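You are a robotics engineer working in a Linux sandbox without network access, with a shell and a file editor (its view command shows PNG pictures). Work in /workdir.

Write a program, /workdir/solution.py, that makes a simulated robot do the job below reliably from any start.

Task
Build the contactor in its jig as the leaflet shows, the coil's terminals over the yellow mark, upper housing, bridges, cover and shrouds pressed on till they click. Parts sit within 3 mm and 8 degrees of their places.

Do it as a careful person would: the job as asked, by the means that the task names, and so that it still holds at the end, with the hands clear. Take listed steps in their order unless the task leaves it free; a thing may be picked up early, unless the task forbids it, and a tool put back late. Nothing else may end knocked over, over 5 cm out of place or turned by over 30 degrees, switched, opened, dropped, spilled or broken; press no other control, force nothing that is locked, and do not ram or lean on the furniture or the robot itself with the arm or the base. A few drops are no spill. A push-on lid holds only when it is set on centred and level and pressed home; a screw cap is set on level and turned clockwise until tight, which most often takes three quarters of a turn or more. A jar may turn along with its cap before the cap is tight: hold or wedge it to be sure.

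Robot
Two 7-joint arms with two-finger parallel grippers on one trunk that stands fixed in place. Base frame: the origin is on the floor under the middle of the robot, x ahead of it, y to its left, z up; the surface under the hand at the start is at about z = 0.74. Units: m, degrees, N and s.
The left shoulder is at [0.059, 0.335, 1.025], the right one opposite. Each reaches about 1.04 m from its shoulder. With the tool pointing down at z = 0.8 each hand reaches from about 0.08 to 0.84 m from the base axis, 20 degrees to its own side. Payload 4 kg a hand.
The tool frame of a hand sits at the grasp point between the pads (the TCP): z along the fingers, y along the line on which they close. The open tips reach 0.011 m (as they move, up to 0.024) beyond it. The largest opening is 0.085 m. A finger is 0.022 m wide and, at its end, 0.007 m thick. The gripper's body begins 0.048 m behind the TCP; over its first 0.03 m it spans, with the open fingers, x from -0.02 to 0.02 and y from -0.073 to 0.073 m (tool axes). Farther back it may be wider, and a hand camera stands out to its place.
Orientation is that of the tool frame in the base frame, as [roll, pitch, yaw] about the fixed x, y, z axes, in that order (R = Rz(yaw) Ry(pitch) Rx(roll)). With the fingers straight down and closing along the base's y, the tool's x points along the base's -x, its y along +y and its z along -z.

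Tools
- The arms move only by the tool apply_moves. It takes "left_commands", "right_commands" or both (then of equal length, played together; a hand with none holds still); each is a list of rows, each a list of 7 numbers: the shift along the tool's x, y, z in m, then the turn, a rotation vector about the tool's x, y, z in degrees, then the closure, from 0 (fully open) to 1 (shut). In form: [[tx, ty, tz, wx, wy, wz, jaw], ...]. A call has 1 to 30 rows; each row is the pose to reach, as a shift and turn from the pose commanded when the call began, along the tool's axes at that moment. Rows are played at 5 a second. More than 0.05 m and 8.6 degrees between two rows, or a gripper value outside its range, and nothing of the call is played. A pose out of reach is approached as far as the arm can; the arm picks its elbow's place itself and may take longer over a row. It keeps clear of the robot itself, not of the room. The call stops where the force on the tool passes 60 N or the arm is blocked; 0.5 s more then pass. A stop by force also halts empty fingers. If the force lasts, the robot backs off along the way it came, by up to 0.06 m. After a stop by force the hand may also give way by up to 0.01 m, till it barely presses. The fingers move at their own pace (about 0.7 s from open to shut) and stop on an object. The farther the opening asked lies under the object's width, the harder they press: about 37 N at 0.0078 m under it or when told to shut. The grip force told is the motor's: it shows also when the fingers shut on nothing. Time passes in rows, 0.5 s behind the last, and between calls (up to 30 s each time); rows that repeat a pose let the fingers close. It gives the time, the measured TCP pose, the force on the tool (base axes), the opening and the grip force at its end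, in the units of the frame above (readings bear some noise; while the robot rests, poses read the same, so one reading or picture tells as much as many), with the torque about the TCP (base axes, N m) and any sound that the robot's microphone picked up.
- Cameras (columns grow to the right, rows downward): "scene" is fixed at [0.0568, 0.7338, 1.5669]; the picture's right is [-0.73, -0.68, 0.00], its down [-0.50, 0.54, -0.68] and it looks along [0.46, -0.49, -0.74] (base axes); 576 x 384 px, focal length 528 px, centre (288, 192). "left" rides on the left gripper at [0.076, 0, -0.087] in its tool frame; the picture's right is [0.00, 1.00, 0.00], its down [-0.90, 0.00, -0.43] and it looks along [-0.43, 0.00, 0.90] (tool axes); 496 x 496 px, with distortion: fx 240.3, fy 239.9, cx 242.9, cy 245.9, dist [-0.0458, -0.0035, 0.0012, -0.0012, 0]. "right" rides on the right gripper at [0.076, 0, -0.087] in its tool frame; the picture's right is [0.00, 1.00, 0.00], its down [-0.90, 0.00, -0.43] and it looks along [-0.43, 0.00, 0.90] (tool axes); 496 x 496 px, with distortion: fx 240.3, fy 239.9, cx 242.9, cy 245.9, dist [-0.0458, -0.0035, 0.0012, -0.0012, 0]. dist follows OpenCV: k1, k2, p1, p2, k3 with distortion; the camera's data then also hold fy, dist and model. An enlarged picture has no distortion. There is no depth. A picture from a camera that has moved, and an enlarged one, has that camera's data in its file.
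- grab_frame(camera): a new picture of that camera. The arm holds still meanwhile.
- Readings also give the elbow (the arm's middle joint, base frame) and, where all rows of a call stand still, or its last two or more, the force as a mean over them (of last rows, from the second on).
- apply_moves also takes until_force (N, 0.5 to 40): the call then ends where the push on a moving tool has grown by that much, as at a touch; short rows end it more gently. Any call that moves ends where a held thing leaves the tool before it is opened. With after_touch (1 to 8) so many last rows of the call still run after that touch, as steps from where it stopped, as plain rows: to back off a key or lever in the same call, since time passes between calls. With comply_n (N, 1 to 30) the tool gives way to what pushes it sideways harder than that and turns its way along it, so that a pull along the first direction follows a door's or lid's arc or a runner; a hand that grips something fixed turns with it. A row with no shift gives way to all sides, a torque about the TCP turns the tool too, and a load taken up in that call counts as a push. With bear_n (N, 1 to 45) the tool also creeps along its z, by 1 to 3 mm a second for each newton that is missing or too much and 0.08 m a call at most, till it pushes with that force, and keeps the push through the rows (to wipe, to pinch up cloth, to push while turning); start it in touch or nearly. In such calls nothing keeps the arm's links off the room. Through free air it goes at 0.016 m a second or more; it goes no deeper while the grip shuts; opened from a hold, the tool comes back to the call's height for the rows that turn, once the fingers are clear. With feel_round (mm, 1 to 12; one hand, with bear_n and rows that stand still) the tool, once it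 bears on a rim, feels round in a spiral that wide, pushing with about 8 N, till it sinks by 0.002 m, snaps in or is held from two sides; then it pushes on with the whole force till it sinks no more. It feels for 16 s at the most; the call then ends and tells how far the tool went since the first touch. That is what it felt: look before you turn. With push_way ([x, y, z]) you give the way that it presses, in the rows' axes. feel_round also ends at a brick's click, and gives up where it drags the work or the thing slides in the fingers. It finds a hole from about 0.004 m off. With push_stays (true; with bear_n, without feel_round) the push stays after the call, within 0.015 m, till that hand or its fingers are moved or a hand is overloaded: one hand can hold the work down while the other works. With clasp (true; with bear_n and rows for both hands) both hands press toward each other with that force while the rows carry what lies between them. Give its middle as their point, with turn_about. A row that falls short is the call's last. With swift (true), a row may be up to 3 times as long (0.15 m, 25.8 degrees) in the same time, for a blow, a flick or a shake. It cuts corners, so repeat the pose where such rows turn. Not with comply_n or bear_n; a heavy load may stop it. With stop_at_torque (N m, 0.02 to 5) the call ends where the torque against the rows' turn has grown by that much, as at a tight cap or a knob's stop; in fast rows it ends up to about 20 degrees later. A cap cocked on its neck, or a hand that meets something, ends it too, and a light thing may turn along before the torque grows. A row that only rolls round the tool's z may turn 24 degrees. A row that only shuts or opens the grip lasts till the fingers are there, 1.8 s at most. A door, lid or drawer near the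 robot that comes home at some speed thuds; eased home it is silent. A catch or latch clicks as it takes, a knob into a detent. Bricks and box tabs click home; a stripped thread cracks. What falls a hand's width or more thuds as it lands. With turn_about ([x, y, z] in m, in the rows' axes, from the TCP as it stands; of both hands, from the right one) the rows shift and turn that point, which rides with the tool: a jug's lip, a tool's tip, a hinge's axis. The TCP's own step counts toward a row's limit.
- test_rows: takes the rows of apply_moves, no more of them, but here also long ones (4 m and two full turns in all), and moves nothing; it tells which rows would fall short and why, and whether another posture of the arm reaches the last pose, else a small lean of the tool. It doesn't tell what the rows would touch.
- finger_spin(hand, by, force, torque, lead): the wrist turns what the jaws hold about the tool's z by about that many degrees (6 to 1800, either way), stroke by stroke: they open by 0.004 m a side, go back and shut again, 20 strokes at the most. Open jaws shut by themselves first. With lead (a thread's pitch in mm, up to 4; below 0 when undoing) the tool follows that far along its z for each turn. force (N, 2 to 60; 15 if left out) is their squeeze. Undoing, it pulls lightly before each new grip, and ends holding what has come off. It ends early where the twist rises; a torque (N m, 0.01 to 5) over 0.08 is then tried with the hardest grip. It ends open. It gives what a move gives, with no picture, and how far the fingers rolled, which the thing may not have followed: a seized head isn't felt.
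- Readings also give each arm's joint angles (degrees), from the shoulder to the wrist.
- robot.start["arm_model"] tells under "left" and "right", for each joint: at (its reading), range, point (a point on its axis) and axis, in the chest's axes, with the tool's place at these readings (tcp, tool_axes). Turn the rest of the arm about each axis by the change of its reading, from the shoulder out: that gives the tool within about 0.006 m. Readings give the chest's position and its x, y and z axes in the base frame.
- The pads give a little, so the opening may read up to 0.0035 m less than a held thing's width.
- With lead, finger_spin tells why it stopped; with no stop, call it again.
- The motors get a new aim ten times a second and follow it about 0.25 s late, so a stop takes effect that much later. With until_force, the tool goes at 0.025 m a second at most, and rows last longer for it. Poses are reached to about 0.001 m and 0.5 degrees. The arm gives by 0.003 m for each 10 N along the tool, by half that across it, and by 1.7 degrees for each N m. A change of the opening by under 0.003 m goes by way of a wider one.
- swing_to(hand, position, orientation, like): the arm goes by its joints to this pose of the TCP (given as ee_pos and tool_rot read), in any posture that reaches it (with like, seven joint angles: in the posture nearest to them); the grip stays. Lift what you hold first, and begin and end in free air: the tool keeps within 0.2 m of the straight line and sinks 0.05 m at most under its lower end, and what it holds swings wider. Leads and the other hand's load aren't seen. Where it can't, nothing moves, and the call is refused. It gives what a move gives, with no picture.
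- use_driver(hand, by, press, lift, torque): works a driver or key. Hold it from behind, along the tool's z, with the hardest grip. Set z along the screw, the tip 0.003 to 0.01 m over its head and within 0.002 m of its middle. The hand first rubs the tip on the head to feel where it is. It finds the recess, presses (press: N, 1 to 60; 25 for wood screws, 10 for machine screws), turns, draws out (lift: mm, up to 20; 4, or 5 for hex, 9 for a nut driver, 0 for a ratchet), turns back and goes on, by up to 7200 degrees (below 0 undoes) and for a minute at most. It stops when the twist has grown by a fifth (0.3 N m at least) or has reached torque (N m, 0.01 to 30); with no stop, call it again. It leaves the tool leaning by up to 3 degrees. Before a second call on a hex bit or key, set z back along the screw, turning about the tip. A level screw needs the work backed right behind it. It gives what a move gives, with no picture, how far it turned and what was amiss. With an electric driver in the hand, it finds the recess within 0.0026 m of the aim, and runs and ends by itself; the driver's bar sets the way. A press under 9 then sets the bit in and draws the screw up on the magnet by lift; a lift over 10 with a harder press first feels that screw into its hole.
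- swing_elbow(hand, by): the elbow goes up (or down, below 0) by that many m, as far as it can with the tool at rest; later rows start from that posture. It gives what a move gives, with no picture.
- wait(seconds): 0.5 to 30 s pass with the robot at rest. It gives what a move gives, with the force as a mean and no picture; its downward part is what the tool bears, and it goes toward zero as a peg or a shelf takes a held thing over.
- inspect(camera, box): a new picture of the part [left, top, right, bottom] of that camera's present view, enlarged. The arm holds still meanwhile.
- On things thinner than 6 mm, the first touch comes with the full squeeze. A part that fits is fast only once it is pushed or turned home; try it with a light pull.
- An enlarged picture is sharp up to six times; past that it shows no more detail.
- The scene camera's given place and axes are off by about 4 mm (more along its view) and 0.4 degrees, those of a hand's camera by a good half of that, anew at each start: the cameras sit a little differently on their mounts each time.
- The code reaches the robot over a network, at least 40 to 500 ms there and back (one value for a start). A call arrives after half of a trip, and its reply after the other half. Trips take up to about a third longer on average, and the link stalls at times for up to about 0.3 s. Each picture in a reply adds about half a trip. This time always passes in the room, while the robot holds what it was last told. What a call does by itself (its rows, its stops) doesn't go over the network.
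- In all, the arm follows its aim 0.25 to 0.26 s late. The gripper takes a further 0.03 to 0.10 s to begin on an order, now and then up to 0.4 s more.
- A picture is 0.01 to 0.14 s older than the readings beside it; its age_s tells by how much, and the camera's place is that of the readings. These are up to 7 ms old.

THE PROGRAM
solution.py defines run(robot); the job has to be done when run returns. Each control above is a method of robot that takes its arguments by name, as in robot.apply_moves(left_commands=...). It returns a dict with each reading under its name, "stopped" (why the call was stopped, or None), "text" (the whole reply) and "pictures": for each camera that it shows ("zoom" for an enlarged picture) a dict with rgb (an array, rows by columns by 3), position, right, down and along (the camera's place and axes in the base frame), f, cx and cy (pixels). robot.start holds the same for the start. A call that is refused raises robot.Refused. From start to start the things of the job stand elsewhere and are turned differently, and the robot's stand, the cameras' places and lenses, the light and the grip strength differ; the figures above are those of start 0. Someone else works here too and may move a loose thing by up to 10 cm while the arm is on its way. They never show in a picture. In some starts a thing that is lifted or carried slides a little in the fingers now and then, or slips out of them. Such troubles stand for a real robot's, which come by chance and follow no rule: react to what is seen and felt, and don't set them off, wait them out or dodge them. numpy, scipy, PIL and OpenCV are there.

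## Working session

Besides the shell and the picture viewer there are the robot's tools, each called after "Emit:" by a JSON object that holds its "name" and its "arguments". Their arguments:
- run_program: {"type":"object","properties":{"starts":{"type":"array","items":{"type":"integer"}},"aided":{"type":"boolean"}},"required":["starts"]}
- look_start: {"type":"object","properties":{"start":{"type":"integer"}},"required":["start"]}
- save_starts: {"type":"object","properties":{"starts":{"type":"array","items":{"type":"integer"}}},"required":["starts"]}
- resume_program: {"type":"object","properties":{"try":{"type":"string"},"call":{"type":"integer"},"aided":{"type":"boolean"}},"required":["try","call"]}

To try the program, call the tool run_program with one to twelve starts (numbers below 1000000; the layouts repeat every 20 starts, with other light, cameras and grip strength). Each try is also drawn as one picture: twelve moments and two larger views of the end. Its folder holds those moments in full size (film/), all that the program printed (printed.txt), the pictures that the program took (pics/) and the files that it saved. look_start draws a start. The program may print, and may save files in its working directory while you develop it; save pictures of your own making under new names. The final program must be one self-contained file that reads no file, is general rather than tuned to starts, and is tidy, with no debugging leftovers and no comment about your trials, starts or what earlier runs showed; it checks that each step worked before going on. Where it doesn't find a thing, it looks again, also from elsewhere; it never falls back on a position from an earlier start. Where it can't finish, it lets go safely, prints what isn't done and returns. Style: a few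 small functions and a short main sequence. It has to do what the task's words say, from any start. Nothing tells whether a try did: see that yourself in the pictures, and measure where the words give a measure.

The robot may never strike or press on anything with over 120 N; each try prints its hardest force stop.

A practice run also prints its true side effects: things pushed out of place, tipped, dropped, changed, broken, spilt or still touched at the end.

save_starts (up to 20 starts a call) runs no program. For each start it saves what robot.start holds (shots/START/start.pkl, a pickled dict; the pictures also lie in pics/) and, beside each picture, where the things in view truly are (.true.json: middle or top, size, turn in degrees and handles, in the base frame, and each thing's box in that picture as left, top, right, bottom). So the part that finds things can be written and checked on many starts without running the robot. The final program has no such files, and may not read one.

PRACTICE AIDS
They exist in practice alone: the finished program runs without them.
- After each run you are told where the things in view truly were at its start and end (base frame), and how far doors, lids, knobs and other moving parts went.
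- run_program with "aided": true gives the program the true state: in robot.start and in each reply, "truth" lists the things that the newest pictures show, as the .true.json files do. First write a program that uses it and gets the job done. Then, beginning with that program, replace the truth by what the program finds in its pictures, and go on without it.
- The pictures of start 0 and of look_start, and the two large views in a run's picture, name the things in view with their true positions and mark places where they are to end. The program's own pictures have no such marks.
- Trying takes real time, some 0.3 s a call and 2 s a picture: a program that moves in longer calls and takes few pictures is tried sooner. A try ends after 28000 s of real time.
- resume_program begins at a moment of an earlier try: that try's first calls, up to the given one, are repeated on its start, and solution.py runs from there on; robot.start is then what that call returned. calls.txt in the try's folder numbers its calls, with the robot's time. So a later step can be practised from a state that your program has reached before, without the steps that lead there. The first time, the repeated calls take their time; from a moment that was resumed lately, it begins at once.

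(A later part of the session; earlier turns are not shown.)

```bash
cd /workdir; cat src/a_geom.py src/b_shapes.py src/c_vision.py
```

```text
"""Build the contactor CK-25 in its jig, in the leaflet's order.

Every part is a model made of boxes, whose edges and colours are matched to the hand cameras' pictures.
Lengths are in mm and angles in degrees; a pose is a 4x4 matrix, in the base frame unless it says otherwise.
"""
from functools import cache, cached_property
from itertools import product

import cv2
import numpy as np
from numpy.linalg import inv, norm
from scipy.linalg import block_diag
from scipy.ndimage import maximum_filter1d
from scipy.spatial.transform import Rotation

TABLE = 740.0
UP = np.array([0.0, 0.0, 1.0])


class Trouble(Exception):
    """A step that could not be done."""


# ------------------------------------------------------------------ geometry

def frame(x=0, y=0, z=0, yaw=0, pitch=0, roll=0):
    pose = np.eye(4)
    pose[:3, :3] = Rotation.from_euler("xyz", [roll, pitch, yaw], degrees=True).as_matrix()
    pose[:3, 3] = x, y, z
    return pose


def twist(v):
    """The pose with the shift v[:3] and the rotation vector v[3:]."""
    pose = np.eye(4)
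    pose[:3, :3] = cv2.Rodrigues(np.radians(np.array(v[3:], float)))[0]
    pose[:3, 3] = v[:3]
    return pose


def between(a, b):
    """Shift and rotation vector that lead from pose a to pose b, in a's axes."""
    step = inv(a) @ b
    return np.r_[step[:3, 3], Rotation.from_matrix(step[:3, :3]).as_rotvec(degrees=True)]


def carry(pose, points):
    return np.asarray(points, float) @ np.swapaxes(pose[..., :3, :3], -1, -2) + pose[..., None, :3, 3]


def put(pose, position):
    return np.vstack([np.c_[pose[:3, :3], position], pose[3]])


def shifted(pose, shift):
    return put(pose, pose[:3, 3] + shift)


def unit(v):
    return v / (norm(v, axis=-1, keepdims=True) + 1e-12)


def angle(a, b):
    return np.degrees(np.arccos(np.clip(unit(a) @ unit(b), -1, 1)))


def turning(a, b):
    """Rotation vector of the least turn that takes direction a to direction b."""
    return unit(np.cross(a, b)) * angle(a, b)


def wrap(degrees):
    return (degrees + 180) % 360 - 180


def bearing(v):
    return np.degrees(np.arctan2(v[1], v[0]))


def tool(heading, lean=(0, 0, 0)):
    """A tool that points down with its camera toward the heading, then leant by a rotation vector."""
    return twist([0, 0, 0, *lean]) @ frame(yaw=heading, roll=180)


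def lattice(box, step):
    """Points that fill a box (x0, x1, y0, y1, z0, z1), its corners included."""
    box = np.reshape(box, (3, 2))
    axes = [np.linspace(*span, int(count) + 1) for span, count in zip(box, np.ceil(np.ptp(box, axis=1) / step))]
    return np.stack(np.meshgrid(*axes, indexing="ij"), -1).reshape(-1, 3)


def sphere(step):
    """Directions spread evenly, about step degrees apart, from straight up to straight down."""
    z = np.linspace(1, -1, int(41253 / step ** 2))
    around = 2.39996 * np.arange(len(z))
    return np.c_[np.sqrt(1 - z * z) * np.cos(around), np.sqrt(1 - z * z) * np.sin(around), z]


def depth_in(points, boxes):
    """How deep each point lies in the boxes; below zero, how far it is outside."""
    x, y, z = (np.ptp(spans, axis=1)[:, None] / 2 - abs(along - spans.mean(1)[:, None])
               for spans, along in zip(boxes.swapaxes(0, 1), np.transpose(points)))
    return np.minimum(np.minimum(x, y), z).max(0)


def hidden(points, eye, boxes):
    """Whether a box lies between each point and the eye."""
    ray = unit(eye - points)[:, None, :, None] + 1e-9
    t = (boxes + [0.05, -0.05] - points[:, None, :, None]) / ray
    return (np.maximum(t.min(3).max(2), 0) < t.max(3).min(2)).any(1)


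# ------------------------------------------------------------------ models

SIGHTS = sphere(14)
COLOURS = {  # hue, saturation and brightness, each from and to, as against the table
    "black": (-180, 180, 0, 0.45, -9, -0.6), "grey": (-180, 180, 0, 0.45, -9, -0.3),
    "steel": (-180, 180, 0, 0.4, -9, 9), "white": (-180, 180, 0, 0.3, -0.7, 9),
    "blue": (-150, -95, 0.3, 9, -9, 9), "red": (-25, 22, 0.45, 9, -9, 9), "yellow": (60, 100, 0.5, 9, -9, 9),
    "copper": (20, 66, 0.25, 9, -9, 9), "brass": (50, 100, 0.25, 9, -9, 9)}


def both(box):
    """A box and its mirror images in x and y."""
    x0, x1, y0, y1, z0, z1 = box
    return sorted({(*x, *y, z0, z1) for x in ((x0, x1), (-x1, -x0)) for y in ((y0, y1), (-y1, -y0))})


def poles(box):
    """A box at each of the three poles."""
    x0, x1, y0, y1, z0, z1 = box
    return [(x0, x1, y0 + y, y1 + y, z0, z1) for y in (-17, 0, 17)]


def spaced(low, high, step):
    return np.linspace(low, high, 2 * max(1, round((high - low) / step)) + 1)[1::2]


def box_edges(box, step):
    """Points along a box's edges, each with the edge's direction."""
    for axis in np.flatnonzero(box[:, 1] > box[:, 0]):
        spans = [np.unique(span) for span in box]
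        spans[axis] = spaced(*box[axis], step)
        yield from ((*point, *np.eye(3)[axis]) for point in product(*spans))


def ring_edges(x, y, z, radius, step):
    for a in spaced(0, 2 * np.pi, min(0.6, step / radius)):
        yield x + radius * np.cos(a), y + radius * np.sin(a), z, -np.sin(a), np.cos(a), 0


def box_faces(box, step):
    """Points just outside a box's faces, each with the axis that its face looks along."""
    for axis, side in product(range(3), range(2)):
        spans = [spaced(*span, step) for span in box]
        spans[axis] = [box[axis, side] + 0.2 * side - 0.1]
        if np.delete(np.ptp(box, axis=1), axis).all():
            yield from product(*spans, [axis])


def painted(groups):
    return [(list(COLOURS).index(colour), np.reshape(box, (3, 2)).astype(float))
            for colour, boxes in groups.items() for box in boxes]


class Shape:
    """Solid boxes and flat marks by colour, and level rings (x, y, z, radius). Its foot is at z = 0.

    It looks the same so many turns round; the hull is what a hand must keep clear of.
    """

    def __init__(self, solids, marks=None, rings=(), step=1.5, turns=2, hull=None):
        solids, marks = painted(solids), painted(marks or {})
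        self.turns = turns
        self.boxes = np.array([box for _, box in solids] or [np.zeros((3, 2))])
        self.hull = self.boxes if hull is None else np.reshape(hull, (-1, 3, 2)).astype(float)
        self.corners = np.vstack([lattice(box, 1e4) for box in self.hull])
        self.bounds = np.c_[self.corners.min(0), self.corners.max(0)]
        self.middle = self.bounds.mean(1)
        self.radius = norm(self.corners - self.middle, axis=1).max()
        edges = np.array([edge for _, box in solids + marks for edge in box_edges(box, step)])
        a, b = (np.roll(edges[:, 3:], k, 1) * 0.05 for k in (1, 2))
        filled = sum(depth_in(edges[:, :3] + d, self.boxes) > 0 for d in (a + b, a - b, b - a, -a - b))
        edges = np.array([*edges[np.isin(filled, (0, 1, 3))], *(e for r in rings for e in ring_edges(*r, step))])
        self.edges, self.along = edges[:, :3], edges[:, 3:]
        faces = np.array([(*point, colour) for colour, box in solids + marks for point in box_faces(box, 2 * step)])
        for colour, box in marks:
            faces[depth_in(faces[:, :3], box[None]) > -0.35, 4] = colour
        self.faces, (self.facing, self.paint) = faces[:, :3], faces[:, 3:].T.astype(int)

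    @cached_property
    def samples(self):
        """For each of the SIGHTS, some edge points and some face points of each colour that show from there."""
        def some(weights, count):
            return np.searchsorted(np.cumsum(weights), spaced(0, weights.sum(), weights.sum() / count))

        edges, faces = [], []
        for sight in SIGHTS:
            eye = self.middle + sight * (200 + 2 * self.radius)
            edges.append(some(~hidden(self.edges, eye, self.boxes) & (abs(self.along @ sight) < 0.9), 67))
            shown = ~hidden(self.faces, eye, self.boxes) * (sight[self.facing] ** 2 + 0.001)
            faces.append(some(shown / np.sqrt(np.bincount(self.paint, shown) + 1)[self.paint], 29))
        return np.array(edges), np.array(faces)


STAND = {"steel": [(-79, 79, -54.4, 54.4, -10, 0)],
         "white": both((-44.1, 44.1, 28.5, 37.7, 0, 5.9)) + both((44.5, 53.5, -28.2, 28.2, 0, 5.9))}
LOWER = {"black": [(-43.9, 43.9, -27.8, 27.8, 0, 4)] + both((27, 43.9, -27.8, 27.8, 0, 45.6))
         + both((27, 39.6, -24, 24, 45.6, 49.3)) + both((-27, 27, 8.8, 11, 0, 8.8))
         + both((-27, 27, 24.5, 27.8, 0, 13.6))}
SHAPES = {
    "leaflet": Shape({"white": [(-210, 210, 0, 308, -3, 0)]},
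                     {"white": [(x, x + 100, y, y + 89, 0.1, 0.1) for x in (-200, -100, 0, 100) for y in (10, 99, 188)],
                      "black": [(123, 178, 22, 78, 0.1, 0.1), (25, 75, 25, 75, 0.1, 0.1)]},
                     step=9, turns=1, hull=[(-210, 210, 0, 308, -130, 0)]),
    "mat": Shape({"blue": [(-120, 120, -140, 140, 0, 8)]}, {"white": [(-60, 60, -136, -125, 8.1, 8.1)]}, step=6, turns=1),
    "base": Shape({**STAND, **LOWER}, {"yellow": [(-42.1, 42.1, -52.1, -42.1, 0.1, 0.1),
                                                  (-20.2, 20.2, -27.8, -24.5, 13.7, 13.7)]}, step=2.5, turns=1),
    "core": Shape({"steel": [(-25.8, 25.8, -6.7, 6.7, 0, 9.1), (-6.7, 6.7, -6.7, 6.7, 9, 29.5)]
                   + both((19.2, 25.8, -6.7, 6.7, 9, 29.5))}),
    "bobbin": Shape({"blue": [(-17.9, 17.9, -21, 21, 0, 3)] + both((7.7, 17.9, -7.7, 7.7, 26.8, 29.8))
                     + both((-17.9, 17.9, 7.7, 21, 26.8, 29.8)) + both((13.6, 16.9, -3.8, 3.8, 29.8, 31.9))
                     + both((-3.8, 3.8, 13.6, 16.9, 29.8, 31.9)),
                     "copper": [(-17.2, 17.2, -16.9, 16.9, 3, 26.8)],
                     "yellow": [(-13.2, 13.2, -23.1, -16.9, 19.6, 28.4)]}, turns=1),
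    "spring": Shape({}, {"steel": both((8, 8.4, 8, 8.4, 11.4, 11.4))},
                    [(0, 0, z, radius) for z in (0.8, 11.2) for radius in (10.9, 12.4)], turns=12,
                    hull=[(-12.4, 12.4, -5, 5, 0, 12), (-5, 5, -12.4, 12.4, 0, 12), (-9, 9, -9, 9, 0, 12)]),
    "armature": Shape({"steel": [(-25.6, 25.6, -6.5, 6.5, 18, 26.6), (-6.5, 6.5, -6.5, 6.5, 0.3, 18.1)]
                       + both((19.6, 25.6, -6.5, 6.5, 0.3, 18.1)),
                       "red": [(-8, 8, -22.4, 22.4, 26.6, 31.6)] + poles((-4.5, 4.5, -4.8, 4.8, 31.6, 45.3))
                       + poles((-1.6, 1.6, -1.6, 1.6, 45.3, 52.3))}),
    "housing": Shape({"grey": both((5.8, 44, -24.3, 24.3, 0, 30.6)) + both((-44, 44, 24.3, 28, 0, 30.6))
                      + both((7.3, 44, 7, 10, 30.6, 35.8)) + both((-29.5, 29.5, 24.3, 28, 30.6, 37.2))
                      + both((-22.4, 22.4, 23.8, 25.4, 37.2, 41.2)) + both((41.4, 44, 24.3, 28, 30.6, 35.9))
                      + both((8.1, 11.3, -24.3, 24.3, 30.6, 33.4)) + both((42.7, 44, -24.3, 24.3, 30.6, 33.4))},
                     {"steel": both((-31.2, 31.2, 28.1, 28.1, 6, 22.3))}, step=2.5),
    "contact": Shape({"brass": [(-6.8, 6.8, -5.9, 5.9, 0, 14.4)], "copper": [(6.8, 23.2, -4.3, 4.3, 0, 2.4)]},
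                     {"black": [(-6.9, -6.9, -3.9, 3.9, 3.7, 10.6)]},
                     [(0, 0, 14.6, 2.6), (19.2, 0, 3.9, 3.1)], step=1, turns=1),
    "bridge": Shape({"white": both((2.6, 6, -2.6, 2.6, 0, 13.2)) + both((-6, 6, 2.6, 6, 0, 13.2)),
                     "copper": both((6, 19.5, -4.3, 4.3, 1.4, 3.6))}, step=1),
    "cover": Shape({"black": [(-26.3, 26.3, -27.8, 27.8, 0, 21.8)]},
                   {"red": [(-5.1, 5.1, -8.1, 8.1, 21.9, 21.9)],
                    "black": poles((18.2, 22, -5, 5, 21.9, 21.9)) + poles((-22, -18.2, -5, 5, 21.9, 21.9))}),
    "shroud": Shape({"white": [(-8, 8, -27.9, 27.9, 18.4, 22.7)] + both((-5, 5, 25, 27.3, 0, 18.4))},
                    rings=[(0, y, 22.8, 3.3) for y in (-17, 0, 17)]),
}


class Thing:
    """A shape at a pose."""

    def __init__(self, name, pose, score=0):
        self.name, self.shape, self.pose, self.score = name, SHAPES[name], pose, score
        self.floor, self.tipped = TABLE, False

    @property
    def middle(self):
        return carry(self.pose, [self.shape.middle])[0]

    @property
    def tilt(self):
        return angle(self.pose[:3, 2], UP)

    def depth_of(self, points):
        """How deep points lie in the box round the thing."""
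        return depth_in(carry(inv(self.pose), points), self.shape.bounds[None])


# ------------------------------------------------------------------ vision

BINS = 12
MARGIN = 40
CLOSE = (3, 2.2, 1.6, 1.2, 0.9, 0.7, 0.6)
FREE = np.diag([0.3, 0.3, 0.3, 0.05, 0.05, 0.05])


class View:
    """An enlarged picture of a hand's camera."""

    def __init__(self, hand, picture):
        self.hand, self.tool, self.rgb = hand, hand.pose, picture["rgb"]
        self.f, self.centre = picture["f"], np.array([picture["cx"], picture["cy"]])
        self.size = np.array(self.rgb.shape[1::-1])
        self.memo = {}

    @property
    def camera(self):
        return self.tool @ self.hand.mount

    def pixels(self, points):
        """Where points given in the camera's axes show."""
        return self.centre + self.f * points[..., :2] / np.maximum(points[..., 2:], 1)

    def off_middle(self, points):
        """How far from the picture's middle points show; 1 at its rim."""
        return abs(2 * self.pixels(carry(inv(self.camera), points)) / self.size - 1).max(-1)

    def screened(self, points, screens):
        """Which points lie behind the screens, given as (boxes, pose)."""
        behind = np.zeros(len(points), bool)
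        for boxes, pose in screens:
            local = carry(inv(pose), np.vstack([points[~behind], self.camera[:3, 3]]))
            behind[~behind] = hidden(local[:-1], local[-1], boxes)
        return behind

    def blurred(self, sigma):
        return cv2.GaussianBlur(np.sqrt(self.rgb / np.float32(255) + 0.01), (0, 0), sigma)

    def colours(self):
        """A mask for each of the COLOURS."""
        red, green, blue = np.moveaxis(np.log((cv2.blur(self.rgb, (3, 3)) + 8.0) / (self.hand.white + 8)), 2, 0)
        tone = np.dstack([np.degrees(np.arctan2(green - blue, red - green)), np.hypot(green - blue, red - green), green])
        return [cv2.inRange(tone, span[::2], span[1::2]) / np.float32(255) for span in COLOURS.values()]

    def cues(self, cell):
        """Coarse maps, so many pixels to a cell, of edges in BINS directions and of colours."""
        if cell not in self.memo:
            image = self.blurred(max(0.7, cell / 4))
            gx, gy = (cv2.Scharr(image, -1, *way, scale=max(0.7, cell / 4) / 32) for way in ((1, 0), (0, 1)))
            power, cos, sin = ((part).sum(2) for part in (gx * gx + gy * gy, gy * gy - gx * gx, -2 * gx * gy))
            ways = [np.maximum(cos * np.cos(a) + sin * np.sin(a), 0) ** 2 / (power + 0.014 ** 2) ** 2
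                    for a in np.linspace(0, 2 * np.pi, BINS, endpoint=False, dtype=np.float32)]
            maps = np.array([cv2.resize(m, None, fx=1 / cell, fy=1 / cell, interpolation=cv2.INTER_AREA)
                             for m in ways + self.colours()])
            maps[:BINS] -= maps[:BINS].mean(0)
            maps = np.array([cv2.GaussianBlur(cv2.dilate(m, np.ones((3, 3))), (0, 0), 0.8) for m in maps])
            maps[BINS:] = 2 * maps[BINS:] - 2
            self.memo[cell] = np.pad(np.int8(maps * 60), [(0, 0)] + 2 * [(2 * MARGIN,) * 2])
        return self.memo[cell]

    def rate(self, shape, poses, shifts, grain):
        """How well the shape matches at each pose, moved by each shift, to within about the grain."""
        to_camera = inv(self.camera)
        local = to_camera @ poses
        middle = carry(local[0], [shape.middle])
        cell = max(2, round(grain * self.f / middle[0, 2]))
        maps = self.cues(cell)
        sight = ((inv(local)[:, :3, 3] - shape.middle) @ SIGHTS.T).argmax(1)
        edges, faces = (sample[sight] for sample in shape.samples)
        at = self.pixels(carry(local, np.hstack([shape.edges[edges], shape.faces[faces]])))
        way = self.pixels(carry(local, shape.edges[edges] + shape.along[edges])) - at[:, :edges.shape[1]]
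        layer = np.hstack([np.rint(np.arctan2(way[..., 1], way[..., 0]) * BINS / np.pi) % BINS, BINS + shape.paint[faces]])
        at = np.clip((at + 0.5) // cell + 2 * MARGIN, MARGIN, np.array(maps.shape[:0:-1]) - MARGIN - 1)
        moved = np.rint((self.pixels(middle + shifts @ to_camera[:3, :3].T) - self.pixels(middle)) / cell)
        index = (layer * maps[0].size + at @ [1, maps.shape[2]]).astype(int)
        offset = (np.clip(moved, -MARGIN, MARGIN) @ [1, maps.shape[2]]).astype(int)
        return np.array([maps.take(row[:, None] + offset).sum(0, np.int16) for row in index]) / (60 * edges.shape[1])

    def edge_near(self, at, normal, reach):
        """Offset along each normal of the best edge within reach (in pixels), and its strength from 0 to 1."""
        sigma = max(0.8, round(reach / 4) / 2)
        if ("blur", sigma) not in self.memo:
            self.memo["blur", sigma] = self.blurred(sigma)
        steps, pitch = np.linspace(-reach, reach, 25, retstep=True)
        lines = at[:, None] + steps[:, None] * normal[:, None]
        aside = 2.5 * sigma * normal[:, None, ::-1] * [1, -1]
        profile = sum(cv2.remap(self.memo["blur", sigma], np.float32(lines + k * aside), None, cv2.INTER_LINEAR,
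                                borderMode=cv2.BORDER_REPLICATE) for k in (-1, 0, 1))
        slope = norm(profile[:, 2:] - profile[:, :-2], axis=2) * sigma / (6 * pitch)
        before, here, after = slope[:, :-2], slope[:, 1:-1], slope[:, 2:]
        peak = here * ((here > before) & (here >= after))
        offset = steps[2:-2] + pitch * np.clip((before - after) / (2 * (before - 2 * here + after) - 1e-9), -0.5, 0.5)
        best = np.arange(len(at)), (peak / (peak + 0.03) * np.exp(-1.5 * (steps[2:-2] / reach) ** 2)).argmax(1)
        return offset[best], peak[best] ** 2 / (peak[best] ** 2 + 0.012 ** 2)

    def terms(self, shape, pose, reach, screens=()):
        """Rows for each edge point that shows: its miss, its weight, and how it follows the shape and the camera."""
        local = inv(self.camera) @ pose
        points, along = carry(local, shape.edges), shape.along @ local[:3, :3].T
        at, plane = self.pixels(points), np.cross(unit(points), along)
        shown = (norm(plane, axis=1) > 0.3) & (at > 3).all(1) & (at < self.size - 4).all(1)
        shown[shown] = ~self.screened(carry(pose, shape.edges[shown]), [(shape.boxes, pose), *screens])
        if shown.sum() < 5:
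            return np.zeros((0, 14))
        points, at, plane = points[shown], at[shown], unit(plane[shown])
        offset, weight = self.edge_near(at, unit(plane[:, :2]), reach * self.f / points[:, 2].mean())
        miss = offset * norm(plane[:, :2], axis=1) * points[:, 2] / self.f
        push = plane @ local[:3, :3]
        return np.c_[miss, weight, push, np.radians(np.cross(shape.edges[shown] - shape.middle, push)),
                     -plane, np.radians(np.cross(plane, points))]


def solve(terms, reach, stiffness):
    """The step that best removes the misses, caring little for those that do not agree."""
    miss, slopes, step = terms[:, 0], terms[:, 2:2 + len(stiffness)], np.zeros(len(stiffness))
    for _ in range(5):
        weighted = slopes.T * terms[:, 1] / (1 + ((miss - slopes @ step) / (0.3 * reach)) ** 2)
        step = np.linalg.solve(weighted @ slopes + stiffness, weighted @ miss)
    return step


def nudged(shape, pose, step):
    """The pose after a step about the shape's middle."""
    return pose @ frame(*shape.middle) @ twist(step) @ frame(*-shape.middle)


def refine(views, shape, pose, reaches=CLOSE, screens=(), stiffness=FREE):
    """The pose near by that fits the pictures best, and the share of the shape's edges that are then found."""
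    for reach in reaches:
        terms = np.vstack([view.terms(shape, pose, reach, screens) for view in views])
        pose = nudged(shape, pose, solve(terms, reach, stiffness))
    return pose, terms[:, 1] @ np.exp(-(2 * terms[:, 0] / reach) ** 2) / (len(terms) + 5)


def confined(way):
    """A stiffness that allows no shift along a direction, and no turn but about it."""
    across = np.outer(way, way)
    return FREE + 1e6 * np.block([[across, 0 * across], [0 * across, np.eye(3) - across]])


@cache
def attitudes(shape, tilt, grain, tipped=False):
    """Poses of the shape with its lowest point at the origin: upright or, if tipped, on any face; tilted up to so much."""
    step = min(24, np.degrees(3.5 * grain / shape.radius))
    poses = [frame(yaw=yaw) for yaw in np.arange(0, 360 / shape.turns, step / 1.5)]
    faces = np.vstack([np.eye(3), -np.eye(3)]) if tipped else UP[None]
    for up in [*faces[faces[:, 2] < 1], *sphere(step)[1:]]:
        if angle(faces, up).min() <= tilt + 0.1 and bearing(up) % 360 < 360 / shape.turns:
            poses += [frame(yaw=yaw) @ twist([0, 0, 0, *turning(up + 1e-6, UP)]) for yaw in np.arange(0, 360, step)]
    poses = np.array(poses)
    poses[:, :2, 3] = -carry(poses, [shape.middle])[:, 0, :2]
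    poses[:, 2, 3] = -carry(poses, shape.corners)[..., 2].min(1)
    return poses


def best_poses(views, shape, poses, shifts, grain, count=1):
    """The shifted poses that match the pictures best, as (score, pose), no two turned alike."""
    scores = sum(view.rate(shape, poses, shifts, grain) for view in views) / len(views)
    tops, found = scores.max(1), []
    for _ in range(count):
        k = tops.argmax()
        found.append((tops[k], shifted(poses[k], shifts[scores[k].argmax()])))
        tops[np.einsum("nij,ij->n", poses[:, :3, :3], poses[k, :3, :3]) > 2.7] = -1
    return found


def judged(views, name, pose, reaches=CLOSE, screens=(), stiffness=FREE):
    """The thing that fits the pictures near a pose, scored by its edges and colours."""
    shape = SHAPES[name]
    pose, share = refine(views, shape, pose, reaches, screens, stiffness)
    match = np.mean([view.rate(shape, pose[None], np.zeros((1, 3)), reaches[-1]) for view in views])
    return Thing(name, pose, (share + match) / 2)


def ranked(things):
    return sorted(things, key=lambda thing: -thing.score)


def scan_large(views, name, turns, places, grain):
    """Likely poses of something that spans several pictures, given its turns and places 25 mm apart."""
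    shifts = lattice((-10, 10, -10, 10, 0, 0), grain)
    found = []
    for place in places:
        near = sorted(views, key=lambda view: view.off_middle([place]))[:4]
        (score, pose), = best_poses(near, SHAPES[name], frame(*place) @ turns, shifts, grain)
        found.append(Thing(name, pose, score))
    return ranked(found)


def scan(tiles, name, places, tilt, tipped, count, screens=()):
    """Likely poses of a part in pictures from high up, given places 40 mm apart."""
    def search(place, tile, turns):
        return *best_poses([tile], shape, frame(*place) @ turns, shifts, 1.4)[0], place, tile

    shape, shifts = SHAPES[name], lattice((-19.5, 19.5, -19.5, 19.5, 4, 4), 2.8)
    upright, tilted = attitudes(shape, 0, 1.6, tipped), attitudes(shape, tilt, 1.6, tipped)
    aside = np.array([tile.off_middle(places) + tile.screened(places, screens) for tile in tiles]).T
    rough = [search(place, tiles[off.argmin()], upright) for place, off in zip(places, aside) if off.min() < 1]
    closer = [search(place, tile, tilted) for _, _, place, tile in sorted(rough, key=lambda found: -found[0])[:count]]
    return ranked(judged([tile], name, pose, (3, 2.2, 1.6, 1.2, 1.0)) for _, pose, _, tile in closer)


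def laid_flat(shape, pose, floor):
    """The pose turned onto its nearest face and set on a floor."""
    up = pose[2, :3]
    level = nudged(shape, pose, [0, 0, 0, *turning(np.sign(up) * (abs(up) == abs(up).max()), up)])
    return shifted(level, UP * (floor - carry(level, shape.corners)[:, 2].min()))


def pin_down(views, name, point, tilt, tipped):
    """The pose of a part that stands within about 10 mm of a point, from close pictures."""
    shape = SHAPES[name]
    grain = max(1.0, shape.radius / 30)
    shifts = lattice((-11, 11, -11, 11, -1, 9), 2 * grain)
    starts = best_poses(views, shape, frame(*point) @ attitudes(shape, tilt, grain, tipped), shifts, grain, 6)
    best = ranked(judged(views, name, pose) for _, pose in starts)[0]
    best = ranked([best] + [judged(views, name, shifted(best.pose, 1.5 * way), CLOSE[2:]) for way in sphere(60)])[0]
    flat = [laid_flat(shape, best.pose, floor) for floor in (TABLE, TABLE + 8)]
    flat = ranked(judged(views, name, pose, stiffness=confined(pose[2, :3])) for pose in flat)[0]
    return flat if flat.score > best.score - 0.04 else best


def calibrate(hand, views, jig):
    """Correct the hand camera's place from pictures of the jig, and give the jig as this hand sees it."""
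    pose = laid_flat(jig.shape, jig.pose, TABLE)
    for reach in (5, 4, 3, 2, 1.5, 1, 1, 0.7, 0.7):
        terms = [view.terms(jig.shape, pose, reach) for view in views]
        step = solve(np.vstack(terms), reach, block_diag(confined(UP), FREE))
        pose, hand.mount = nudged(jig.shape, pose, step[:6]), hand.mount @ twist(step[6:])
    return judged(views, jig.name, pose, CLOSE[-2:], stiffness=confined(UP))
```

```bash
cd /workdir; cat src/d_hand.py src/e_bench.py
```

```text
# ------------------------------------------------------------------ hands

MOUNT = frame(76, 0, -86.5, yaw=90, roll=-25.49)
FULL = 85.0
NOTHING = np.zeros((0, 3))


def tip_reach(opening):
    """How far the fingertips reach beyond the TCP."""
    return np.sqrt(57.15 ** 2 - (opening / 2 - 5.2) ** 2) - 32.8


def finger_boxes(opening):
    """The fingertips, and with room to spare the rest of the fingers, in the tool's axes."""
    y, z = opening / 2, tip_reach(opening)
    return np.reshape(both((-11, 11, y, y + 7, z - 7, z)) + both((-11, 11, y, y + 14, z - 38, z - 8))
                      + both((-21, 21, 0, min(y + 36, 76), -45, z - 38)), (-1, 3, 2))


def hand_points(opening):
    """Points that outline a hand, in the tool's axes."""
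    body = [(-24, 24, -77, 77, -90, -43), (-66, 50, -48, 48, -210, -76), (50, 107, -22, 22, -125, -75),
            (30, 88, -50, 50, -170, -118)]
    steps = [(2.4, 3.5, 7)] * 2 + [(5.5, 7, 6)] * 2 + [14] * 2 + [24] * 4
    return np.vstack([lattice(box, step) for box, step in zip([*finger_boxes(opening), *body], steps)])


def clearance(points, things, enough=20):
    """The least distance of each set of points from the table and the things, as far as it is under enough."""
    flat = points.reshape(-1, 3)
    room = np.minimum(flat[:, 2] - TABLE, enough)
    for thing in things:
        corners = carry(thing.pose, thing.shape.corners)
        near = np.flatnonzero(flat[:, 2] < corners[:, 2].max() + enough)
        near = near[((flat[near] > corners.min(0) - enough) & (flat[near] < corners.max(0) + enough)).all(1)]
        room[near] = np.minimum(room[near], -depth_in(carry(inv(thing.pose), flat[near]), thing.shape.hull))
    return room.reshape(points.shape[:-1]).min(-1)


class Hand:
    """One arm with its gripper and camera."""

    def __init__(self, robot, side):
        self.robot, self.side = robot, side
        self.sign = 1 if side == "left" else -1
        self.shoulder = np.array([60, 335 * self.sign, 1025])
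        self.mount, self.lens = MOUNT, robot.start["pictures"][side]
        pixels = self.lens["rgb"].reshape(-1, 3)
        self.white = np.median(pixels[pixels[:, 1] >= np.percentile(pixels[:, 1], 60)], axis=0)
        self.opening = FULL
        self.load, self.clicked = NOTHING, False
        self.read(robot.start)

    def read(self, reply):
        roll, pitch, yaw = reply[self.side + "_tool_rot"]
        self.pose = frame(*np.multiply(reply[self.side + "_ee_pos"], 1000), yaw, pitch, roll)
        self.width = reply[self.side + "_gripper_width"] * 1000
        self.force = np.array(reply[self.side + "_ft_force"])
        self.joints = reply[self.side + "_joint angles"]
        self.clicked |= any(sound in str(reply.get("heard")) for sound in ("snap", "click"))
        return reply

    def wrist(self, pose):
        return pose[:3, 3] - 309.5 * pose[:3, 2] - self.shoulder

    def posture(self, pose):
        """Stretch of the arm, bend of the wrist and turn of the last joint at a pose, with the elbow up."""
        wrist = self.wrist(pose)
        stretch = norm(wrist)
        drop = np.degrees(np.arccos(np.clip((stretch ** 2 + 314.3 ** 2 - 420.8 ** 2) / (628.6 * stretch), -1, 1)))
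        forearm = twist([0, 0, 0, *unit(np.cross(UP, wrist)) * drop])[:3, :3] @ unit(wrist)
        return stretch, angle(forearm, pose[:3, 2]), bearing(forearm @ pose[:3, :3])

    def strain(self, pose):
        """A cost for poses near the arm's limits; infinite beyond them."""
        stretch, bend, turn = self.posture(pose)
        if not (255 < stretch < 726 and 18 < bend < 110 and abs(turn) < 160):
            return np.inf
        return max(0, stretch - 700) / 4 + max(0, abs(turn) - 110) / 3 + max(0, 35 - bend) / 2

    def play(self, poses, **options):
        """Play the poses as rows, with the present opening."""
        for first in range(0, len(poses), 30):
            rows = [[*(between(self.pose, pose) / [1000, 1000, 1000, 1, 1, 1]).tolist(), 1 - self.opening / FULL]
                    for pose in poses[first:first + 30]]
            reply = self.read(self.robot.apply_moves(**{self.side + "_commands": rows}, **options))
            if reply["stopped"]:
                break
        return reply

    def slide(self, goal, step=30, **options):
        """Go straight to a pose near by."""
        way = between(self.pose, goal)
        count = int(max(norm(way[:3]) / step, norm(way[3:]) / 7)) + 1
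        return self.play([self.pose @ twist(way * k / count) for k in range(1, count + 1)], **options)

    def settle(self, goal, within=0.4):
        """Correct the pose in damped steps, since the joints stick and overshoot."""
        for _ in range(8):
            way = between(self.pose, goal)
            if norm((goal - self.pose)[:2, 3]) < within and norm(way[:3]) < 1.5 and norm(way[3:]) < 0.6:
                break
            self.slide(self.pose @ twist(way * (0.9 if norm(way[:3]) > 2.5 else 0.45)))

    def set_opening(self, opening):
        self.opening = float(np.clip(opening, 0, FULL))
        return self.play([self.pose])

    def heading_and_lean(self, pose, turn):
        """A pose's heading, unwrapped to suit the last joint's turn, and its lean."""
        lean = turning(-UP, pose[:3, 2])
        middle = bearing(self.wrist(pose)) + turn
        return np.r_[middle + wrap(bearing((twist([0, 0, 0, *-lean]) @ pose)[:3, 0]) - middle), lean]

    def within_reach(self, pose):
        """The pose, drawn in or out till the arm reaches it."""
        wrist = self.wrist(pose)
        level = np.sqrt(max(np.clip(norm(wrist), 255, 728) ** 2 - wrist[2] ** 2, 1))
        return shifted(pose, np.r_[unit(wrist[:2]) * level - wrist[:2], 0])

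    def pose_of(self, state):
        return self.within_reach(put(tool(state[3], state[4:]), state[:3]))

    def route(self, goal, things):
        """Poses that lead to the goal over the things in the way; with a load, as low as is safe."""
        def divided(a, b):
            count = max(norm((b - a)[:3]) / pace, (abs(b - a)[3] + norm((b - a)[4:])) / 7, 0.1)
            return np.linspace(a, b, int(np.ceil(count)) + 1)

        points = np.vstack([hand_points(max(self.opening, self.width)), self.load])
        pace = 25 if len(self.load) else 35
        ends = np.array([np.r_[self.pose[:3, 3], self.heading_and_lean(self.pose, -self.sign * self.joints[6])],
                         np.r_[goal[:3, 3], self.heading_and_lean(goal, self.posture(goal)[2])]])
        states = divided(*ends)
        if len(self.load):
            states[:, 2] = ends[:, 2].min()
        for state in states[1:-1]:
            need = min(17, *norm((ends - state) * [1, 1, 0, 2, 2, 2, 2], axis=1))
            while clearance(carry(self.pose_of(state), points), things) < need:
                state[2] += 8
                if state[2] > 1150:
                    raise Trouble("no free way for the %s hand" % self.side)
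        states[[0, -1], 2] = ends[:, 2]
        states[:, 2] = maximum_filter1d(states[:, 2], 3)
        corners = [ends[0], *states, ends[1]]
        return [self.pose_of(state) for a, b in zip(corners, corners[1:]) if norm(b - a) > 0.5
                for state in divided(a, b)[1:]]

    def travel(self, goal, things):
        stopped = self.play(self.route(goal, things) + [goal])["stopped"]
        if not stopped and abs(wrap(self.joints[2])) > 35:
            self.read(self.robot.swing_elbow(hand=self.side, by=0.3))
        if stopped or norm(between(self.pose, goal)) > 8:
            raise Trouble("the %s hand did not get there (%s)" % (self.side, stopped))

    def park(self, things):
        rest = put(tool(self.sign * 30), (330, self.sign * 540, 1050))
        if norm(between(self.pose, rest)) > 20:
            self.travel(rest, things)

    def picture(self, box):
        """An enlarged picture of a box of the camera's view."""
        box = [int(np.clip(edge, 0, 496)) for edge in box]
        return View(self, self.robot.inspect(camera=self.side, box=box)["pictures"]["zoom"])

    def picture_of(self, point, radius):
        """An enlarged picture of a ball around a point."""
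        x, y, z = carry(inv(self.pose @ self.mount), [point])[0]
        spread = 1 + self.lens["dist"][0] * (x * x + y * y) / z ** 2
        u, v = self.lens["cx"] + self.lens["f"] * spread * x / z, self.lens["cy"] + self.lens["f"] * spread * y / z
        half = max(42, self.lens["f"] * radius * norm([x, y, z]) / z ** 2)
        return self.picture([u - half, v - half, u + half, v + half])

    def vantage(self, point, spots, things, leans=(0, 12, 24), headings=range(0, 360, 20)):
        """The handiest tool poses, all turned alike, that have the point at the given spots of the tool frame."""
        outward = unit(np.cross(point - self.shoulder, UP))
        now = self.heading_and_lean(self.pose, -self.sign * self.joints[6])[0]
        options = []
        for heading, lean in product(headings, {*leans, *np.negative(leans)}):
            turned = tool(heading, outward * lean)
            poses = [put(turned, point - turned[:3, :3] @ spot) for spot in spots]
            swing = abs(self.heading_and_lean(poses[0], self.posture(poses[0])[2])[0] - now)
            options.append((max(map(self.strain, poses)) + abs(lean) + swing / 15, poses))
        for cost, poses in sorted(options, key=lambda option: option[0]):
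            if cost < np.inf and all(clearance(carry(pose, hand_points(FULL)), things) > 15 for pose in poses):
                return poses
        return None


# ------------------------------------------------------------------ the bench

# The loose parts, the plainest to see first: how many there are, and how far they may lie tilted.
KIT = {"armature": (1, 18), "bobbin": (1, 18), "cover": (1, 18), "housing": (1, 18), "bridge": (3, 60),
       "contact": (6, 180), "spring": (1, 30), "shroud": (2, 18), "core": (1, 18)}

WHOLE_TABLE = lattice((260, 900, -620, 620, TABLE, TABLE), 40)
# Views of the jig: the hand's turn and lean, and where the jig is in the tool's axes.
CALIBRATION = [(-90, 0, (-10, 0, 110)), (-30, 0, (40, 0, 290)), (0, 18, (20, 0, 120)), (90, 0, (20, 0, 110)),
               (90, 22, (70, 20, 130))]


class Bench:
    """What stands on the table, as far as the hands have seen it."""

    def __init__(self, robot):
        self.hands = [Hand(robot, "left"), Hand(robot, "right")]
        self.furniture, self.built, self.loose, self.last_look, self.misses = [], [], [], [], []

    def things(self, but=None):
        return [thing for thing in self.furniture + self.built + self.loose if thing is not but]

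    def use(self, hand):
        """Get the other hand out of this one's way."""
        for other in self.hands:
            if other is not hand:
                other.park(self.things())
        return hand

    def tile(self, hand, x, y):
        """A picture of a patch of the table from above the leaflet's height."""
        point = np.array([x, y, TABLE])
        poses = hand.vantage(point, [(52, 0, 315)], self.things(), headings=range(-60, 61, 20))
        if poses is None:
            return []
        hand.travel(poses[0], self.things())
        return [hand.picture_of(point, 160)]

    def survey(self):
        """Pictures of the whole table, and one wide picture of the far side from each hand."""
        tiles, wide = [], []
        for hand in self.hands:
            self.use(hand)
            for row, y in enumerate((525, 315, 105)):
                for x in (360, 560, 760)[::(-1) ** row]:
                    tiles += self.tile(hand, x, y * hand.sign)
            wide.append(hand.picture([0, 0, 496, 496]))
        return tiles, wide

    def vacant(self, points, margin):
        """Which points lie no deeper than the margin within the leaflet, the jig or a part."""
        return np.all([thing.depth_of(points) < (-12 if thing.name == "leaflet" else margin)
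                       for thing in self.things() if thing.name != "mat"], axis=0)

    def find_furniture(self, tiles, wide):
        def facing(roll, step):
            return np.array([frame(yaw=yaw, roll=roll) for yaw in np.arange(-116, -63, step)])

        places = lattice((550, 950, -400, 400, TABLE, TABLE), 25)
        pose = scan_large(wide, "leaflet", facing(60.5, 2), places, 5)[0].pose
        self.furniture = [judged(wide, "leaflet", pose, (12, 9, 6, 4, 3), stiffness=confined(pose[2, :3]))]
        mats = scan_large(tiles, "mat", facing(0, 2), lattice((375, 750, -500, 500, TABLE, TABLE), 25), 4)
        for mat in mats[0], next(mat for mat in mats if norm(mat.middle - mats[0].middle) > 300):
            self.furniture.append(judged(tiles, "mat", mat.pose, (6, 4, 3, 2), stiffness=confined(UP)))
        places = lattice((400, 720, -280, 280, TABLE, TABLE), 40)
        self.built = scan(tiles, "base", places, 0, False, 3)[:1]

    def calibrate(self, hand, tiles):
        """Look at the jig from several sides and heights, to learn how the hand's camera sits on its mount."""
        jig = self.built[0]
        views = [tile for tile in tiles if tile.hand is hand and tile.off_middle([jig.middle]) < 0.9]
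        ahead = bearing(jig.middle - hand.shoulder)
        for turn, lean, spot in CALIBRATION:
            headings = ahead + turn * hand.sign + np.array([-15, 0, 15])
            for pose in hand.vantage(jig.middle, [spot], self.things(), (lean, lean + 8, lean + 16), headings) or []:
                hand.travel(pose, self.things())
                views.append(hand.picture_of(jig.middle, 90))
        self.built[0] = calibrate(hand, views, jig)

    def find_parts(self, tiles, names, places, tipped=False):
        """Add the parts of these names that are not known yet and show in the tiles near the places."""
        screens = [(leaflet.shape.hull, leaflet.pose) for leaflet in self.furniture[:1]]
        for name in names:
            count, tilt = KIT[name]
            count -= sum(thing.name == name for thing in self.things())
            free = places[self.vacant(places + 10 * UP, 10)]
            found = scan(tiles, name, free, tilt, tipped, 10 + 4 * count, screens) if count else []
            for part in sorted(found, key=lambda part: 0.25 * self.on_label(part) - part.score):
                if count and part.score > 0.4 and self.vacant([part.middle], -3)[0] and not self.ruled_out(part):
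                    part.tipped = tipped
                    self.loose.append(part)
                    count -= 1

    def ruled_out(self, part):
        """Whether two close looks have not found such a part there."""
        return sum(name == part.name and norm(spot - part.middle) < 15 for name, spot in self.misses) > 1

    def on_label(self, part):
        """Whether the part lies on a mat's label, whose letters can pass for edges."""
        spots = [carry(inv(mat.pose), [part.middle])[0] for mat in self.furniture[1:]]
        return any(abs(x) < 62 and abs(y + 130) < 10 for x, y, _ in spots)

    def look_at(self, hand, point, radius):
        """Two close pictures of a ball around a point, from different sides."""
        for farther in np.array([1, 1.5, 2.2]) * max(1, radius / 60):
            poses = hand.vantage(point, [(15, 65, 85 * farther), (70, -60, 90 * farther)], self.things())
            if poses:
                return [hand.travel(pose, self.things()) or hand.picture_of(point, radius) for pose in poses]
        raise Trouble("the %s hand finds no place to look from" % hand.side)

    def nearest_hand(self, point):
        return self.use(min(self.hands, key=lambda hand: norm(point - hand.shoulder)))

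    def search(self, name, point=None):
        """Look for a missing part around a point or, with none, for all loose parts on the whole table."""
        if point is None:
            tiles = self.survey()[0]
            self.loose = []
            self.find_parts(tiles, KIT, WHOLE_TABLE)
            return self.find_parts(tiles, [name], WHOLE_TABLE, True)
        tiles = self.tile(self.nearest_hand(point), *point[:2])
        self.find_parts(tiles, [name], lattice((-120, 120, -120, 120, TABLE, TABLE), 40) + point * [1, 1, 0], True)

    def locate(self, name):
        """The loose part of this name that lies nearest to the jig, measured closely; gives it and the hand."""
        for _ in range(5):
            if not any(part.name == name for part in self.loose):
                self.search(name)
            parts = [part for part in self.loose if part.name == name]
            if not parts:
                break
            part = min(parts, key=lambda part: norm(part.middle - self.built[0].middle) * (part.score > 0))
            if part.score > 0:
                hand = self.nearest_hand(part.middle)
                views = self.look_at(hand, part.middle, part.shape.radius + 18)
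                seen = pin_down(views, name, np.r_[part.middle[:2], part.floor], KIT[name][1], part.tipped)
                note("close", part, seen)
                if seen.score > 0.36:
                    part.pose, part.score = seen.pose, seen.score
                    return part, hand
                self.misses.append((name, part.middle))
            self.loose.remove(part)
            self.search(name, part.middle)
        raise Trouble("no %s is to be seen" % name)
```

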